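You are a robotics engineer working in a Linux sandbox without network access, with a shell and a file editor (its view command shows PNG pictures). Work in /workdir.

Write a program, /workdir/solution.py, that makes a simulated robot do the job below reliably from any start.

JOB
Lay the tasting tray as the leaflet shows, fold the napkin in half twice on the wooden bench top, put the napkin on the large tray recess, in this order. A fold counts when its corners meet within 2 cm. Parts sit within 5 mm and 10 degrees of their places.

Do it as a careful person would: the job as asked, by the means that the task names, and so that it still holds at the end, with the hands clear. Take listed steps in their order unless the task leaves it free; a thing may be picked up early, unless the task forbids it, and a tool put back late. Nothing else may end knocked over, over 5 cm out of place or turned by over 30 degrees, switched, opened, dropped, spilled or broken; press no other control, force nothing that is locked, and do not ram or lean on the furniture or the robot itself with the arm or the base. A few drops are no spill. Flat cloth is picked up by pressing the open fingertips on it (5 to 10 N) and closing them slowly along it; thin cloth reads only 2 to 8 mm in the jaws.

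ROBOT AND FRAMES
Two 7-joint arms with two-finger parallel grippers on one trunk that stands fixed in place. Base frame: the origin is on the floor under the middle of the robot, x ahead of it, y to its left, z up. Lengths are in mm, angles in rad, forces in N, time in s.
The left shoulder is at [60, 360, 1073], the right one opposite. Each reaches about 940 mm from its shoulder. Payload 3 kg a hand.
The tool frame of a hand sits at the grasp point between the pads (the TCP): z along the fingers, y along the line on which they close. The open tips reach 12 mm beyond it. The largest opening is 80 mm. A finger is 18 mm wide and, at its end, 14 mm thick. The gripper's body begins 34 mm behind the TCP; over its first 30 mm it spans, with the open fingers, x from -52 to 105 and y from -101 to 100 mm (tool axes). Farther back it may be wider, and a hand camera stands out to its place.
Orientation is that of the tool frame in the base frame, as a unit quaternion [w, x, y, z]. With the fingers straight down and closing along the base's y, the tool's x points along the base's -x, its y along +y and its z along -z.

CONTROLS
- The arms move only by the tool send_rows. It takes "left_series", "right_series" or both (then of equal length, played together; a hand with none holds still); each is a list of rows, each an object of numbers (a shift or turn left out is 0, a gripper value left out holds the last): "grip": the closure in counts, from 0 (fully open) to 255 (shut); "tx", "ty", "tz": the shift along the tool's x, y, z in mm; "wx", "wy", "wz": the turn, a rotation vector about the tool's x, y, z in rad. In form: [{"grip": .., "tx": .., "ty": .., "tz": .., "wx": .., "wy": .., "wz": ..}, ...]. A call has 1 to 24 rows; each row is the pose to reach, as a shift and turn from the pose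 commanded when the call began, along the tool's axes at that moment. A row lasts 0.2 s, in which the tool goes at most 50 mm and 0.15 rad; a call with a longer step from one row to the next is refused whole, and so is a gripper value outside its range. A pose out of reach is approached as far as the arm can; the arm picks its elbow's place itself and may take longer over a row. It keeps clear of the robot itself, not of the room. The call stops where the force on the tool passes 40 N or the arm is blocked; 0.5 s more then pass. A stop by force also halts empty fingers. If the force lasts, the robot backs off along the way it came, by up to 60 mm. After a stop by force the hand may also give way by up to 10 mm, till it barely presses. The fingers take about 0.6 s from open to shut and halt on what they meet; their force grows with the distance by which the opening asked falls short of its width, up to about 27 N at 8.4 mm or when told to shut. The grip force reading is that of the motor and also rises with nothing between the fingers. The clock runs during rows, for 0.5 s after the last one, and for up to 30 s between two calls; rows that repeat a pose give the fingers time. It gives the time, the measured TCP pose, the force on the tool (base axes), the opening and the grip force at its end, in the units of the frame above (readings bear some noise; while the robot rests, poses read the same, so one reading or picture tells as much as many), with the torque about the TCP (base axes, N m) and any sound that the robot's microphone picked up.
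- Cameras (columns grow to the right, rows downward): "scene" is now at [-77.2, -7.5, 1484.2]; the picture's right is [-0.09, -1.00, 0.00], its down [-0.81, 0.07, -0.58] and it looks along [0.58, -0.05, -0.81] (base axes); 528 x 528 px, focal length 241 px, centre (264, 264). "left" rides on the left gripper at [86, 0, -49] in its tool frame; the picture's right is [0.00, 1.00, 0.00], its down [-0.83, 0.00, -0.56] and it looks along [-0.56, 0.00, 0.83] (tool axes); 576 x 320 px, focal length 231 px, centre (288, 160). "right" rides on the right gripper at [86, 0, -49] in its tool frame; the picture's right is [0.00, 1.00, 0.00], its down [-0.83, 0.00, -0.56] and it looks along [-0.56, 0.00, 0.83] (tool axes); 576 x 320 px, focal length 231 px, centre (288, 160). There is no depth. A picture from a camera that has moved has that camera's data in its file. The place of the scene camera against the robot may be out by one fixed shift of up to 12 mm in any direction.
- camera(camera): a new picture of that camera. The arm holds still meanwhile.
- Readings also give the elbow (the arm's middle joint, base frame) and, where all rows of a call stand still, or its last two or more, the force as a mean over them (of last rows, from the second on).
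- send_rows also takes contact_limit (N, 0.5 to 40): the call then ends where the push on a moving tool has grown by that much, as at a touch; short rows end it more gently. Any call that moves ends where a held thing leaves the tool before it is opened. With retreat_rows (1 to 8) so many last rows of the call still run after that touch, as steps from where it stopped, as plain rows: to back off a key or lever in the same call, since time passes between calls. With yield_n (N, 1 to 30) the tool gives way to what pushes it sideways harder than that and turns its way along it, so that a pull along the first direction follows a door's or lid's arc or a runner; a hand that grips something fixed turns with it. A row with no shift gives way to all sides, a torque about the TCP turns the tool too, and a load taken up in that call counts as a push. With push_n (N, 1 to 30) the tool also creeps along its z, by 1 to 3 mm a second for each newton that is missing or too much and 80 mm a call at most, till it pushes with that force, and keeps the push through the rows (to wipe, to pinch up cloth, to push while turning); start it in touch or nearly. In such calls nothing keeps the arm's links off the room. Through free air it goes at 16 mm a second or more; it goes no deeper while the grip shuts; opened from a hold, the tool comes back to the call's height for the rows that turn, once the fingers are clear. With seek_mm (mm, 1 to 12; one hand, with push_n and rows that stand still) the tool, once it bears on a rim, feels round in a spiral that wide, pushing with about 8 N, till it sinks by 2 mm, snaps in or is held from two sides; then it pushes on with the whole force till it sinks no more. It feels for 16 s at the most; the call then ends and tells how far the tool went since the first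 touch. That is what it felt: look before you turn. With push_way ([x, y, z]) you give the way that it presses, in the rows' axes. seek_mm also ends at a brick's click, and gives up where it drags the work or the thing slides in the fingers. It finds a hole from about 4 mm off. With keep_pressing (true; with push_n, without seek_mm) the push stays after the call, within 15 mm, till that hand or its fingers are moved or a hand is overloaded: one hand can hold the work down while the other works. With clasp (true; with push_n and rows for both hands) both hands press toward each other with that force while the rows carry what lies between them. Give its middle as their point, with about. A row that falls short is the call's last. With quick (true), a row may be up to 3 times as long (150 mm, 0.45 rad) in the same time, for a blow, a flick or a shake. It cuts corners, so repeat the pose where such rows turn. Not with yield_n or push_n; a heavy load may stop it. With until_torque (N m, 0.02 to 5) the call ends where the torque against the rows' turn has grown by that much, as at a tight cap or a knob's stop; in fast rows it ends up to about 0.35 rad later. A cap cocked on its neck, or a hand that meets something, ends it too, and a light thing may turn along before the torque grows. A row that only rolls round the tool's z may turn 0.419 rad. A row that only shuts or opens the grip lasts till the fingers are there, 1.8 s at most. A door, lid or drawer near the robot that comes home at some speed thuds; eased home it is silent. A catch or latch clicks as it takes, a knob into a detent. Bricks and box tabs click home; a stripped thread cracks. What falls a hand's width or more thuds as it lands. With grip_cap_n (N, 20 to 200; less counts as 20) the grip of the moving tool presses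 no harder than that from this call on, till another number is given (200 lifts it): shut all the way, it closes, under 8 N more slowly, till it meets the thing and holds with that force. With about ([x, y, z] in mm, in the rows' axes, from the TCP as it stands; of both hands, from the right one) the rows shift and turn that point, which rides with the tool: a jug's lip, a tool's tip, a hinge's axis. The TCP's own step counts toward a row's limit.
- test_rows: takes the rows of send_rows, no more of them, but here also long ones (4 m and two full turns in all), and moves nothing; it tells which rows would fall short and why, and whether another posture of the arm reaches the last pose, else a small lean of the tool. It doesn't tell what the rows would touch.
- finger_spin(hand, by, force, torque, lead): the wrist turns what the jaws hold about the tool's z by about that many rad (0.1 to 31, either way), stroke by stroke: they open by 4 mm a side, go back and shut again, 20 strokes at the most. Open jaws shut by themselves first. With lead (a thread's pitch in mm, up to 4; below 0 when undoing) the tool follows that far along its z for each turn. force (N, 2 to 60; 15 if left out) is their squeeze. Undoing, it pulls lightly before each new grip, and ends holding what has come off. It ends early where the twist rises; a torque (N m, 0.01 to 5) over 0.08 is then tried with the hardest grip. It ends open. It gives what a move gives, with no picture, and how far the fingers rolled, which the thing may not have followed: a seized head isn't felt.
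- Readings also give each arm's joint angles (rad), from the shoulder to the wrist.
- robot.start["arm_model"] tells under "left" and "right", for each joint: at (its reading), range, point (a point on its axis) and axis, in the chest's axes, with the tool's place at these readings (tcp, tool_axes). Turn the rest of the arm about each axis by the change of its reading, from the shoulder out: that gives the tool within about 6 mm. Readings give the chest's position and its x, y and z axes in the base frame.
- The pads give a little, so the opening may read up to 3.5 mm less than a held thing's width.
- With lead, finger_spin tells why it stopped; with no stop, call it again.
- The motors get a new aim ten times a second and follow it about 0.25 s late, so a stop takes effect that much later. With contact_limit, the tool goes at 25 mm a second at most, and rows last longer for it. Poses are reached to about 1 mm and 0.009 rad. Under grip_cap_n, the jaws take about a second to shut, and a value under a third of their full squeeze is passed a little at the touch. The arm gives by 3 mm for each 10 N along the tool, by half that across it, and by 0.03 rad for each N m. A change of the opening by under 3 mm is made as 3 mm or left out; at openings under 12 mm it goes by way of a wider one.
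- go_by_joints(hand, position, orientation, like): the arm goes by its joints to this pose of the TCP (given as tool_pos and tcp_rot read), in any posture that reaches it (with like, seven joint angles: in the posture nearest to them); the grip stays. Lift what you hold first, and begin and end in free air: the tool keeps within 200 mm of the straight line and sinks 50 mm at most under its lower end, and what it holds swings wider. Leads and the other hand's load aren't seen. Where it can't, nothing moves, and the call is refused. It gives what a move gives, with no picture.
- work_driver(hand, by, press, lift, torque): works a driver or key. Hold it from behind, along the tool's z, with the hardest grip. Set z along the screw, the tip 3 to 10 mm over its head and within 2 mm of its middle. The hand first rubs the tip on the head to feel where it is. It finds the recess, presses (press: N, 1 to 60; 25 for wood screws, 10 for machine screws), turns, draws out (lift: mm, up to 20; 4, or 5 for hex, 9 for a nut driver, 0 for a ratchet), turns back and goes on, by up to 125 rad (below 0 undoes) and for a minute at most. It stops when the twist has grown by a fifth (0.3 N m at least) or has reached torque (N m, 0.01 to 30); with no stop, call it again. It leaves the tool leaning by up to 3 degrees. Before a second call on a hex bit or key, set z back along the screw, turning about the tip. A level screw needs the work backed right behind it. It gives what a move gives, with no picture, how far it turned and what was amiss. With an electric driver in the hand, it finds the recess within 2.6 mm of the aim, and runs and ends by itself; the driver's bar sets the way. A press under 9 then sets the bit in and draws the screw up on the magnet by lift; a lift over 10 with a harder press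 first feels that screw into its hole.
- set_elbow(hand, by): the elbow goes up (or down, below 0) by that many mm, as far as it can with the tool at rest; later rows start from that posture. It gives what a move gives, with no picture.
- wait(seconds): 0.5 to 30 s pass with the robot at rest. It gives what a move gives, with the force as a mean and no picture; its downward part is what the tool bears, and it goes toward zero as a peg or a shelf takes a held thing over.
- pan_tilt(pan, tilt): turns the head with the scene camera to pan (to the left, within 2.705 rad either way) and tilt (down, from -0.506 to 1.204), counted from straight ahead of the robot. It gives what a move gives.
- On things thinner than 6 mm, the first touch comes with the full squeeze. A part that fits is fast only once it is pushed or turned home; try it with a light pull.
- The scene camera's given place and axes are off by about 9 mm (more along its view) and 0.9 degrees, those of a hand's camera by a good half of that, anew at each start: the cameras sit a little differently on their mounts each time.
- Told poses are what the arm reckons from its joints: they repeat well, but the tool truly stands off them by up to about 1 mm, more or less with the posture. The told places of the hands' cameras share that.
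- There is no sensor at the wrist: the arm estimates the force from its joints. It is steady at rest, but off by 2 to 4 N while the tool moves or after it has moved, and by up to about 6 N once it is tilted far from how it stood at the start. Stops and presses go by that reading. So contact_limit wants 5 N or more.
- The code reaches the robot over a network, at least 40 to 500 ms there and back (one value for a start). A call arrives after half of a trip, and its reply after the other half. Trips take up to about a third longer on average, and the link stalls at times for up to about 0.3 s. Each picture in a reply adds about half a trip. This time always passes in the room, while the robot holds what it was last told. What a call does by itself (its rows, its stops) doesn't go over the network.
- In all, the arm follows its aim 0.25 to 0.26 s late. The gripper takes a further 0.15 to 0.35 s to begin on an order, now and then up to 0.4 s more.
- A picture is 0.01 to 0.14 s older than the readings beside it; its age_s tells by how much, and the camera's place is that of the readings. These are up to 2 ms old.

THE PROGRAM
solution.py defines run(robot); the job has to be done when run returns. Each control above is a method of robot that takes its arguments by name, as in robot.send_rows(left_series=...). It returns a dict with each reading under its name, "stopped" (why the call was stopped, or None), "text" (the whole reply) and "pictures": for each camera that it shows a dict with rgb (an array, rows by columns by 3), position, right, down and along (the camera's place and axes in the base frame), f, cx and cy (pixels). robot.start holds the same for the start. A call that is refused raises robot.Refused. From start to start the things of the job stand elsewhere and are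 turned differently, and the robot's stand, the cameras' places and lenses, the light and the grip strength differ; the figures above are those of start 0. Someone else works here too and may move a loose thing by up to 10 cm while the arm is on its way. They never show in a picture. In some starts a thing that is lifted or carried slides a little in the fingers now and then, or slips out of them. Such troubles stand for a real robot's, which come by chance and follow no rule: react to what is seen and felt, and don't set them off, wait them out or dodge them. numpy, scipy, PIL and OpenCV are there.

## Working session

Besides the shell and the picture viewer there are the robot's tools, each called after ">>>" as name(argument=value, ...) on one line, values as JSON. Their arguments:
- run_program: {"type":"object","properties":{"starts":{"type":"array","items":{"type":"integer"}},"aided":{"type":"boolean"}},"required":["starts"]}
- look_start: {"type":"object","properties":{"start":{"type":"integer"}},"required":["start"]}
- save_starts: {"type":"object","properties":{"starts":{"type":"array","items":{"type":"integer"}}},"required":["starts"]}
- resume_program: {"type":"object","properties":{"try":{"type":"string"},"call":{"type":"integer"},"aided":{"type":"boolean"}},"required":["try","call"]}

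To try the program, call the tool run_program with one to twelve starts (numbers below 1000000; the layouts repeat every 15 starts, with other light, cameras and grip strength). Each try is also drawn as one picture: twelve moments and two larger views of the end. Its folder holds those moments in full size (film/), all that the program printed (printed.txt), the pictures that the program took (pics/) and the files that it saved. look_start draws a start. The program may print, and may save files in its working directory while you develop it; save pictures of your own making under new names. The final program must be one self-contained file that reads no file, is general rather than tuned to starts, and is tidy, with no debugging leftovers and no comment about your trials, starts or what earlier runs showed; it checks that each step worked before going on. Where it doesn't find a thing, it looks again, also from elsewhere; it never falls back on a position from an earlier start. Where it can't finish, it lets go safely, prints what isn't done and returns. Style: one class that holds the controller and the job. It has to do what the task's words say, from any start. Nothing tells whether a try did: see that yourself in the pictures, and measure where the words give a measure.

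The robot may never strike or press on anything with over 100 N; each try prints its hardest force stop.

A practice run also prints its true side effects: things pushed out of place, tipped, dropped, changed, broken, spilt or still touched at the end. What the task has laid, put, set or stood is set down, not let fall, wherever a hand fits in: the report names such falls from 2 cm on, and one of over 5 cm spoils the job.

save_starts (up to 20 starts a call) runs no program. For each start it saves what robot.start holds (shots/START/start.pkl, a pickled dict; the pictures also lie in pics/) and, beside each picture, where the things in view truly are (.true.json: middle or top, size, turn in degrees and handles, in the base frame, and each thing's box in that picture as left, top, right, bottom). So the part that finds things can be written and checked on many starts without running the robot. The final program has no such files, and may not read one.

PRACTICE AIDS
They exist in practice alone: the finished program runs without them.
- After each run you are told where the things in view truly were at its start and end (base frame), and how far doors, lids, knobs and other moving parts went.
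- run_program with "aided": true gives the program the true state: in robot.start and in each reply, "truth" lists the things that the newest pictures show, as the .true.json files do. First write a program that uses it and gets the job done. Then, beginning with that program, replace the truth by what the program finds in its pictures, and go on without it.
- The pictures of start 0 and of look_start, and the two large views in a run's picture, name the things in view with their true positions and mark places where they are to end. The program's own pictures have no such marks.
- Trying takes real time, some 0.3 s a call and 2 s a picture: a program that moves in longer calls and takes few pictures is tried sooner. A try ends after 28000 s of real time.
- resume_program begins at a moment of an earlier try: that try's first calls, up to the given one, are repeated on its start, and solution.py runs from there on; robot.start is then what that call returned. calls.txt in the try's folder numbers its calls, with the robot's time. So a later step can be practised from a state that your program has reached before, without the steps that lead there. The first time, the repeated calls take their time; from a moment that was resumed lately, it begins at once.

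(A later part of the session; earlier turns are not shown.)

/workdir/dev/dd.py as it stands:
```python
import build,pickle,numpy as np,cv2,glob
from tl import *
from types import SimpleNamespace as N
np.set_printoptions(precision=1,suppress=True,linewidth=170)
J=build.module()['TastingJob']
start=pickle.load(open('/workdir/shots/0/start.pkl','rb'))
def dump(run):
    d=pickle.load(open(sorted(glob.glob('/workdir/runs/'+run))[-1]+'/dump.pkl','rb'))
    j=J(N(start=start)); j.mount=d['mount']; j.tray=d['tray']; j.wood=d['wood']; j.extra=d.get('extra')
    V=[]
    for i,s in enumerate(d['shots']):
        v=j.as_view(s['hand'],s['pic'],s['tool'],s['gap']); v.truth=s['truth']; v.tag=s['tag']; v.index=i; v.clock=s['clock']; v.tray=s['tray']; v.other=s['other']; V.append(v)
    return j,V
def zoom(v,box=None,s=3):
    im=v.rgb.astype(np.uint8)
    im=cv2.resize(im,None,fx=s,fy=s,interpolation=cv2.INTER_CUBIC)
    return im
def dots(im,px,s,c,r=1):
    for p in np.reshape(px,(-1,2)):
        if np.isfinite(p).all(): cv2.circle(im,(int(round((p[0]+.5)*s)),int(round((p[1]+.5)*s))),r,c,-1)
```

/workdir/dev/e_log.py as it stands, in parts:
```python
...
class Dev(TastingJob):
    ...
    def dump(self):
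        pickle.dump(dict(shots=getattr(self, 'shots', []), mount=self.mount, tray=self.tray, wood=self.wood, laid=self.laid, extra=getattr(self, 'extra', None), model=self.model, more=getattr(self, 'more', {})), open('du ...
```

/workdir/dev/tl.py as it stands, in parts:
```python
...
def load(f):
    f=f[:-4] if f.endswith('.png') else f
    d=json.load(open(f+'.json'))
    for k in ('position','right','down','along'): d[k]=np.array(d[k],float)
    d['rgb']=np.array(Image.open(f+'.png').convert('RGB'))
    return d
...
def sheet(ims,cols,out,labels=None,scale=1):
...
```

```bash
cd /workdir/dev; sed -n 1,50p p3_tray.py; sed -n 333,342p p5_lay.py; cat build.py t_c1.py
```

```text
    # ------------------------------------------------------------------ the tray

    # In the tray's frame, x runs to its back, y to its left, and z is zero on the floor of the hollows.
    TRAY_HALF = np.array([110.0, 212.5])
    TRAY_BASE = 8.7
    TRAY_DEPTH = 3.6
    # Each hollow's middle and half sizes, named by what the leaflet puts there.
    HOLLOWS = {"napkin": (0.0, 102.3, 102.0, 102.0),
               "lemon": (12.0, -43.0, 23.0, 23.0), "raspberry": (12.0, -109.1, 23.0, 23.0),
               "pistachio": (-58.1, -43.0, 23.0, 23.0), "chocolate": (-58.1, -109.1, 23.0, 23.0),
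               "card": (78.2, -100.1, 5.3, 45.9),
               "inner fork": (-22.0, -159.2, 66.9, 7.8), "outer fork": (-22.0, -193.3, 66.9, 7.8)}

    def from_tray(self, points, tray=None):
        tray = self.tray if tray is None else tray
        return np.asarray(points, float) @ self.turn("z", tray[3]).T + tray[:3]

    def to_tray(self, points):
        return (np.asarray(points, float) - self.tray[:3]) @ self.turn("z", self.tray[3])

    @property
    def bench(self):
        return self.tray[2] - self.TRAY_BASE

    def search_tray(self, view, height):
        """The tray's rough pose (x, y, z, yaw) in a picture, and how well it matches."""
        cell = 3.0
        middle = self.on_level(view, view.centre, height)
        points = self.grid(middle[:2] - [350, 520], middle[:2] + [400, 520], cell, height)
        pixels = self.project(view, points)
        seen = self.sample(view.clear, pixels) > 0.99
        level = np.log(self.sample(view.smooth[..., 1], pixels) + 10)
        level = np.where(seen, level - np.median(level[seen]), 0).astype(np.float32)
        patch = self.grid((-105, -210), (106, 211), cell, 0.0)
        best = (-1.0, None)
        for yaw in range(-24, 25, 3):
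            local = patch @ self.turn("z", yaw)
            pattern = -(np.abs(local[..., :2]) < self.TRAY_HALF).all(-1).astype(np.float32)
            for x, y, half_x, half_y in self.HOLLOWS.values():
                pattern[(np.abs(local[..., 0] - x) < half_x) & (np.abs(local[..., 1] - y) < half_y)] = 0.3
            scores = cv2.matchTemplate(level, cv2.GaussianBlur(pattern, (0, 0), 0.8), cv2.TM_CCOEFF_NORMED)
            row, column = np.unravel_index(np.argmax(scores), scores.shape)
            if scores[row, column] > best[0]:
                best = (float(scores[row, column]), np.r_[points[row, column] - patch[0, 0], yaw])
        return best[1], best[0]

    def tray_edges(self, view, tray, reach, hollows):
        """Points on the hollows' edges (tray frame), where the picture shows them, and their normals."""
        points, outward = [], []
        for name in hollows:
            self.set_gap(hand, plan.gap)
            self.line(hand, place + 70 * up, rot)
            return False
        here, frame = self.pose(hand)
        plan.hold = (plan.hold[0] + plan.hold[1] @ (frame.T @ (here - place) * [1, 0, 1]), plan.hold[1])
        return True

    def held_part(self, hand, part, hold):
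        """A part with the pose that it has if it is still held so."""
        place, frame = self.pose(hand)
import sys,glob,os
# build.py [experiment file]  -> /workdir/solution.py
here=os.path.dirname(os.path.abspath(__file__))
def source():
    return ''.join(open(f).read() for f in sorted(glob.glob(here+'/p[0-9]*_*.py')))
def module():
    g={}; exec(compile(source(),'job','exec'),g); return g
if __name__=='__main__':
    s=source().rstrip('\n')+'\n'
    tail=''.join(open(f).read() for f in sys.argv[1:]) if len(sys.argv)>1 else '\n\ndef run(robot):\n    TastingJob(robot).work()\n'
    open('/workdir/solution.py','w').write(s+tail)
    compile(s+tail,'solution','exec')
import sys,re
from sv import *
ims=[];lab=[]
for name in sys.argv[1:]:
    j,V=dump(name); n=0
    for v in V:
        t=[t for t in v.truth if 'card' in t['name']]
        if t and t[0]['tilt']>50:
            p=j.project(v,np.array(t[0]['centre'],float))
            if 60<p[0]<516 and 50<p[1]<270 and n<3:
                n+=1; ims.append(np.ascontiguousarray(v.rgb[::-1,::-1]).astype(np.uint8)); lab.append('%s t%.0f %s'%(name,v.clock,v.tag[:14]))
                if n==1: print(name,t[0])
sheet(ims,3,'/tmp/a.png',lab,1); print(len(ims))
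```

```bash
cd /workdir; ls runs | tail -15; ls runs/054_start16; cat runs/054_start16/printed.txt | tail -20; cat runs/054_start16/log.txt | tail -30; echo; cat runs/052_start11/log.txt | tail -32
```

```text
053_start6
053_start7
053_start9
054_start15
054_start16
054_start17
054_start19
054_start20
054_start21
054_start22
054_start23
054_start25
054_start26
054_start27
054_start29
calls.txt
dump.pkl
film
film.png
log.txt
pics
printed.txt
solution.py
30 search card
46 inspect raspberry [602.2  19.1 760.9] 0.83 err [-0.8  0.1 -0.1] yaw -0 tilt 9/8
63 pick raspberry right True cost 0.0 [-0.  -0.2  6.6] pitch 0 lean 0 gap 39.5 17.2
63   route raspberry 55 top 34  cpu 0.6
73   carried raspberry 38.7 err [-0.3  0.2  2.6] yaw -0 tilt 1/0
81   STOP row 22 (right hand): F changed by as mu z [(776.1, [-0.2, -0.2, 0.9])]
90 seated raspberry True [-0.1 -0.2  0.7] 0.85 err [-1.2  0.  -0.5] yaw 0 tilt 0/2
99 inspect card [688.1 194.2 778.6] 0.96 err [-0.7  0.2  1.2] yaw 0 tilt 0/2
123 pick card right True cost 13.0 [-0.  -0.6  9.5] pitch 0 lean 21 gap 1.8 21.9
123   route card 66 top 34  cpu 0.8
130   STOP row 10 (right hand): the held thing left the tool; the comm z [(820.4, [0.8, 1.2, -0.7])]
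130   carried card 0.0 err [ 33.9 -29.7  47.8] yaw 5 tilt 67/13
130 TROUBLE the card did not get to its place in the fingers
130   card before release [-101.5  178.6   10.2] 67 [-70.1 149.   71.6]
146 search card
164 search card
186 search card
194 Traceback (most recent call last):
  File "solution.py", line 2311, in run
    if j.to_tray(j.loose[slot].place)[1] > 150: j.lay(slot)
                                                ~~~~~^^^^^^
  File "solution.py", line 1313, in lay
    self.inspect(slot)
    ~~~~~~~~~~~~^^^^^^
  File "solution.py", line 2160, in inspect
    p = super().inspect(slot); self.log('inspect', slot, p.place, '%.2f' % p.support, self.truth_of(p)); return p
  File "solution.py", line 932, in inspect
    raise self.Trouble(f"the {slot} could not be measured")
<run_path>.TastingJob.Trouble: the card could not be measured


130   route card 57 top 34  cpu 0.6
139   carried card 1.4 err [-6.  -8.1 22.8] yaw -1 tilt 17/17
148   route card 22 top 34  cpu 0.5
153   carried card 1.4 err [ -6.5 -11.3  21.4] yaw -4 tilt 21/17
159   STOP row 7 (right hand): F changed by as muc z [(825.0, [1.4, -2.6, 2.2])]
169   route card 30 top 64 HIGH cpu 0.8
172   SHORT {'right': (array([ 916.6, -424.8,  844.1]), array([1038.4, -341.2,  880. ]), array([-0.1,  1.4,  0.1,  0.4,  0. ,  1. , -1.7]))}
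172   carried card 1.4 err [ 2.1 -8.1 -5.9] yaw -4 tilt 21/17
172 TROUBLE the card did not get to its place in the fingers
174   STOP row 5 (right hand): F changed by as muc z [(828.4, [1.7, -1.2, 2.1])]
176   TEXT ['heard: thud']
179   TEXT ['heard: thud, thud']
194 search card
225 Traceback (most recent call last):
  File "solution.py", line 2197, in run
    if j.to_tray(j.loose[slot].place)[1] > 225: j.lay(slot)
                                                ~~~~~^^^^^^
  File "solution.py", line 1314, in lay
    self.inspect(slot)
    ~~~~~~~~~~~~^^^^^^
  File "solution.py", line 2051, in inspect
    p = super().inspect(slot); self.log('inspect', slot, p.place, '%.2f' % p.support, self.truth_of(p)); return p
  File "solution.py", line 930, in inspect
    self.search_for(slot)
    ~~~~~~~~~~~~~~~^^^^^^
  File "solution.py", line 2053, in search_for
    self.log('search', slot); super().search_for(slot)
                              ~~~~~~~~~~~~~~~~~~^^^^^^
  File "solution.py", line 887, in search_for
    raise self.Trouble(f"the {slot} is not in sight")
<run_path>.TastingJob.Trouble: the card is not in sight
```

```bash
cd /workdir/dev; cat > t_c2.py <<'E'
import json,glob,numpy as np
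for s in range(15):
    T={}
    for f in glob.glob('../shots/%d/pics/*.true.json'%s):
        d=json.load(open(f))
        for t in (d if isinstance(d,list) else d.get('things',d)):
            T[t['name']]=t
    if s==0: print(list(T)); print(T.get('napkin'))
    out=[]
    for n,t in T.items():
        if any(k in n for k in('card','fork','napkin')):
            c=t.get('centre') or t.get('middle') or t.get('top'); out.append('%s %s %s'%(n[:6],np.round(c).astype(int).tolist(),t.get('yaw',t.get('turn'))) + (' size %s'%np.round(t['size']).tolist() if 'napkin' in n else ''))
    print(s,*out,sep=' | ')
E
python3 t_c2.py; grep -h "HOLD changed" ../runs/0[345]*/log.txt | awk '{print $4, $0}' | sort | cut -c1-100 | head -50
```

```text
['tasting tray', 'flavour card', 'iced petit four', 'cake fork', 'napkin', 'wooden bench top', 'large tray recess', 'clothes peg', 'sample plate']
{'name': 'napkin', 'centre': [824.0, 244.0, 758.0], 'corners': [[812.0, 89.0, 751.0], [901.0, 132.0, 745.0], [938.0, 290.0, 741.0], [762.0, 351.0, 755.0]], 'top_z': 797.0, 'own_corners': [[816.0, 341.0, 741.0], [766.0, 268.0, 741.0], [832.0, 112.0, 741.0], [938.0, 290.0, 741.0]], 'lies_open': 0.35, 'box': [229, 182, 379, 248]}
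card 216   HOLD changed card [ 0.   0.4 10.2] [-0.  -2.4 30.2]
card 326   HOLD changed card [ 0.   0.  10.7] [ 0.   0.  22.7]
card 378   HOLD changed card [0.  0.1 9.9] [ 0.   0.1 20.5]
card 415   HOLD changed card [-0.  -0.1 10. ] [-0.  -0.1 20.4]
chocolate 166   HOLD changed chocolate [0.  0.5 5.2] [-0.  -3.1 17.9]
chocolate 198   HOLD changed chocolate [-0.  -0.1  6.1] [-0.  -0.1 17.5]
chocolate 95   HOLD changed chocolate [-0.7  0.   6. ] [-1.7  0.  13.6]
lemon 93   HOLD changed lemon [-0.1  0.   6.9] [-0.1  0.  33. ]
raspberry 147   HOLD changed raspberry [0.1 0.  5. ] [-1.3  0.  14.7]
raspberry 164   HOLD changed raspberry [0.3 0.  6.4] [ 0.3  0.  14.4]
raspberry 177   HOLD changed raspberry [0.4 0.  5.4] [ 6.7  0.  19.4]
raspberry 178   HOLD changed raspberry [0.9 0.  5.9] [ 4.5  0.  14. ]
raspberry 185   HOLD changed raspberry [-0.   0.   6.5] [-0.   0.  13.1]
raspberry 99   HOLD changed raspberry [0.3 0.  6.5] [ 0.3  0.  21.6]Traceback (most recent call last):
  File "/workdir/dev/t_c2.py", line 12, in <module>
    c=t.get('centre') or t.get('middle') or t.get('top'); out.append('%s %s %s'%(n[:6],np.round(c).astype(int).tolist(),t.get('yaw',t.get('turn'))) + (' size %s'%np.round(t['size']).tolist() if 'napkin' in n else ''))
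                                                                                                                                                                           ~^^^^^^^^
KeyError: 'size'
```

```bash
cd /workdir/dev; sed -i "s/' size %s'%np.round(t\['size'\]).tolist()/' minx %d'%min(c[0] for c in t['corners'])/" t_c2.py; python3 t_c2.py | tail -15; python3 - <<'E'
from sv import *
j,V=dump('052_start11')
ims=[];lab=[]
for v in V:
    if 135<v.clock<173:
        ims.append(np.ascontiguousarray(v.rgb[::-1,::-1]).astype(np.uint8)); lab.append('t%.0f %s'%(v.clock,v.tag[:24]))
        print(v.clock,v.tag,v.tray if hasattr(v,'tray') else '',[(t['name'][:7],t['centre'],t.get('yaw')) for t in v.truth if 'tasting' in t['name'] or 'card' in t['name']])
sheet(ims,3,'/tmp/a.png',lab,0.8)
E
```

```text
0 | flavou [612, 190, 773] -82.0 | cake f [639, -364, 746] 15.0 | napkin [824, 244, 758] None minx 762
1 | flavou [689, 194, 773] -77.0 | cake f [692, -365, 746] 1.0 | napkin [769, 231, 757] None minx 693
2 | flavou [628, 268, 773] -88.0 | cake f [638, -362, 746] 2.0 | napkin [815, 249, 760] None minx 749
3 | flavou [618, 234, 773] -113.0 | cake f [648, -345, 746] 0.0 | napkin [816, 236, 756] None minx 744
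4 | flavou [593, 83, 773] -107.0 | cake f [645, -391, 746] 6.0 | napkin [822, 156, 758] None minx 739
5 | flavou [618, 69, 773] -102.0 | cake f [659, -440, 746] 4.0 | napkin [812, 108, 758] None minx 739
6 | flavou [628, 165, 773] -91.0 | cake f [663, -347, 746] -3.0 | napkin [826, 265, 759] None minx 755
7 | flavou [689, 221, 773] -78.0 | cake f [645, -303, 746] -1.0 | napkin [820, 261, 756] None minx 746
8 | flavou [621, 129, 773] -114.0 | cake f [655, -343, 746] -1.0 | napkin [818, 253, 755] None minx 769
9 | flavou [727, 143, 773] -85.0 | cake f [650, -329, 746] -11.0 | napkin [813, 230, 757] None minx 735
10 | flavou [589, 246, 773] -108.0 | cake f [656, -340, 746] -3.0 | napkin [821, 227, 758] None minx 752
11 | flavou [642, 214, 773] -106.0 | cake f [648, -365, 746] -178.0 | napkin [828, 239, 756] None minx 773
12 | flavou [586, 122, 773] -93.0 | cake f [663, -387, 746] 3.0 | napkin [821, 174, 753] None minx 753
13 | flavou [622, 136, 773] -87.0 | cake f [610, -376, 746] 153.0 | napkin [808, 211, 757] None minx 759
14 | flavou [611, 154, 773] -65.0 | cake f [602, -406, 746] -169.0 | napkin [806, 206, 757] None minx 732
139.0 carry/put_down/put_down/lay [ 803.4 -193.5  748.8   -1.9] [('tasting', [856.0, -329.0, 747.0], -93.0), ('flavour', [868.0, -288.0, 788.0], -91.0)]
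139.0 put_down/put_down/lay [ 803.4 -193.5  748.8   -1.9] [('tasting', [856.0, -329.0, 747.0], -93.0), ('flavour', [868.0, -288.0, 789.0], -91.0)]
142.6 refind_tray/tray_has_moved/put_down [ 803.4 -193.5  748.8   -1.9] [('tasting', [856.0, -329.0, 747.0], -93.0), ('flavour', [868.0, -288.0, 789.0], -90.0)]
144.7 refind_tray/tray_has_moved/put_down [ 803.4 -193.5  748.8   -1.9] [('tasting', [856.0, -329.0, 747.0], -93.0), ('flavour', [869.0, -288.0, 789.0], -90.0)]
153.3 carry/put_down/put_down/lay [ 858.  -327.8  748.8   -2.7] [('tasting', [915.0, -462.0, 745.0], -79.0), ('flavour', [922.0, -421.0, 789.0], -89.0)]
153.3 put_down/put_down/lay [ 858.  -327.8  748.8   -2.7] [('tasting', [915.0, -462.0, 745.0], -79.0), ('flavour', [922.0, -421.0, 789.0], -89.0)]
160.7 put_down/put_down/lay [ 858.  -327.8  748.8   -2.7] [('tasting', [915.0, -463.0, 743.0], -78.0), ('flavour', [920.0, -420.0, 798.0], -89.0)]
165.1 refind_tray/tray_has_moved/put_down [ 858.  -327.8  748.8   -2.7] [('tasting', [915.0, -463.0, 743.0], -78.0), ('flavour', [920.0, -420.0, 798.0], -89.0)]
171.6 carry/put_down/put_down/lay [1085.1 -165.3  748.8    1.7] [('tasting', [915.0, -463.0, 742.0], -78.0), ('flavour', [927.0, -413.0, 809.0], -88.0)]
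```

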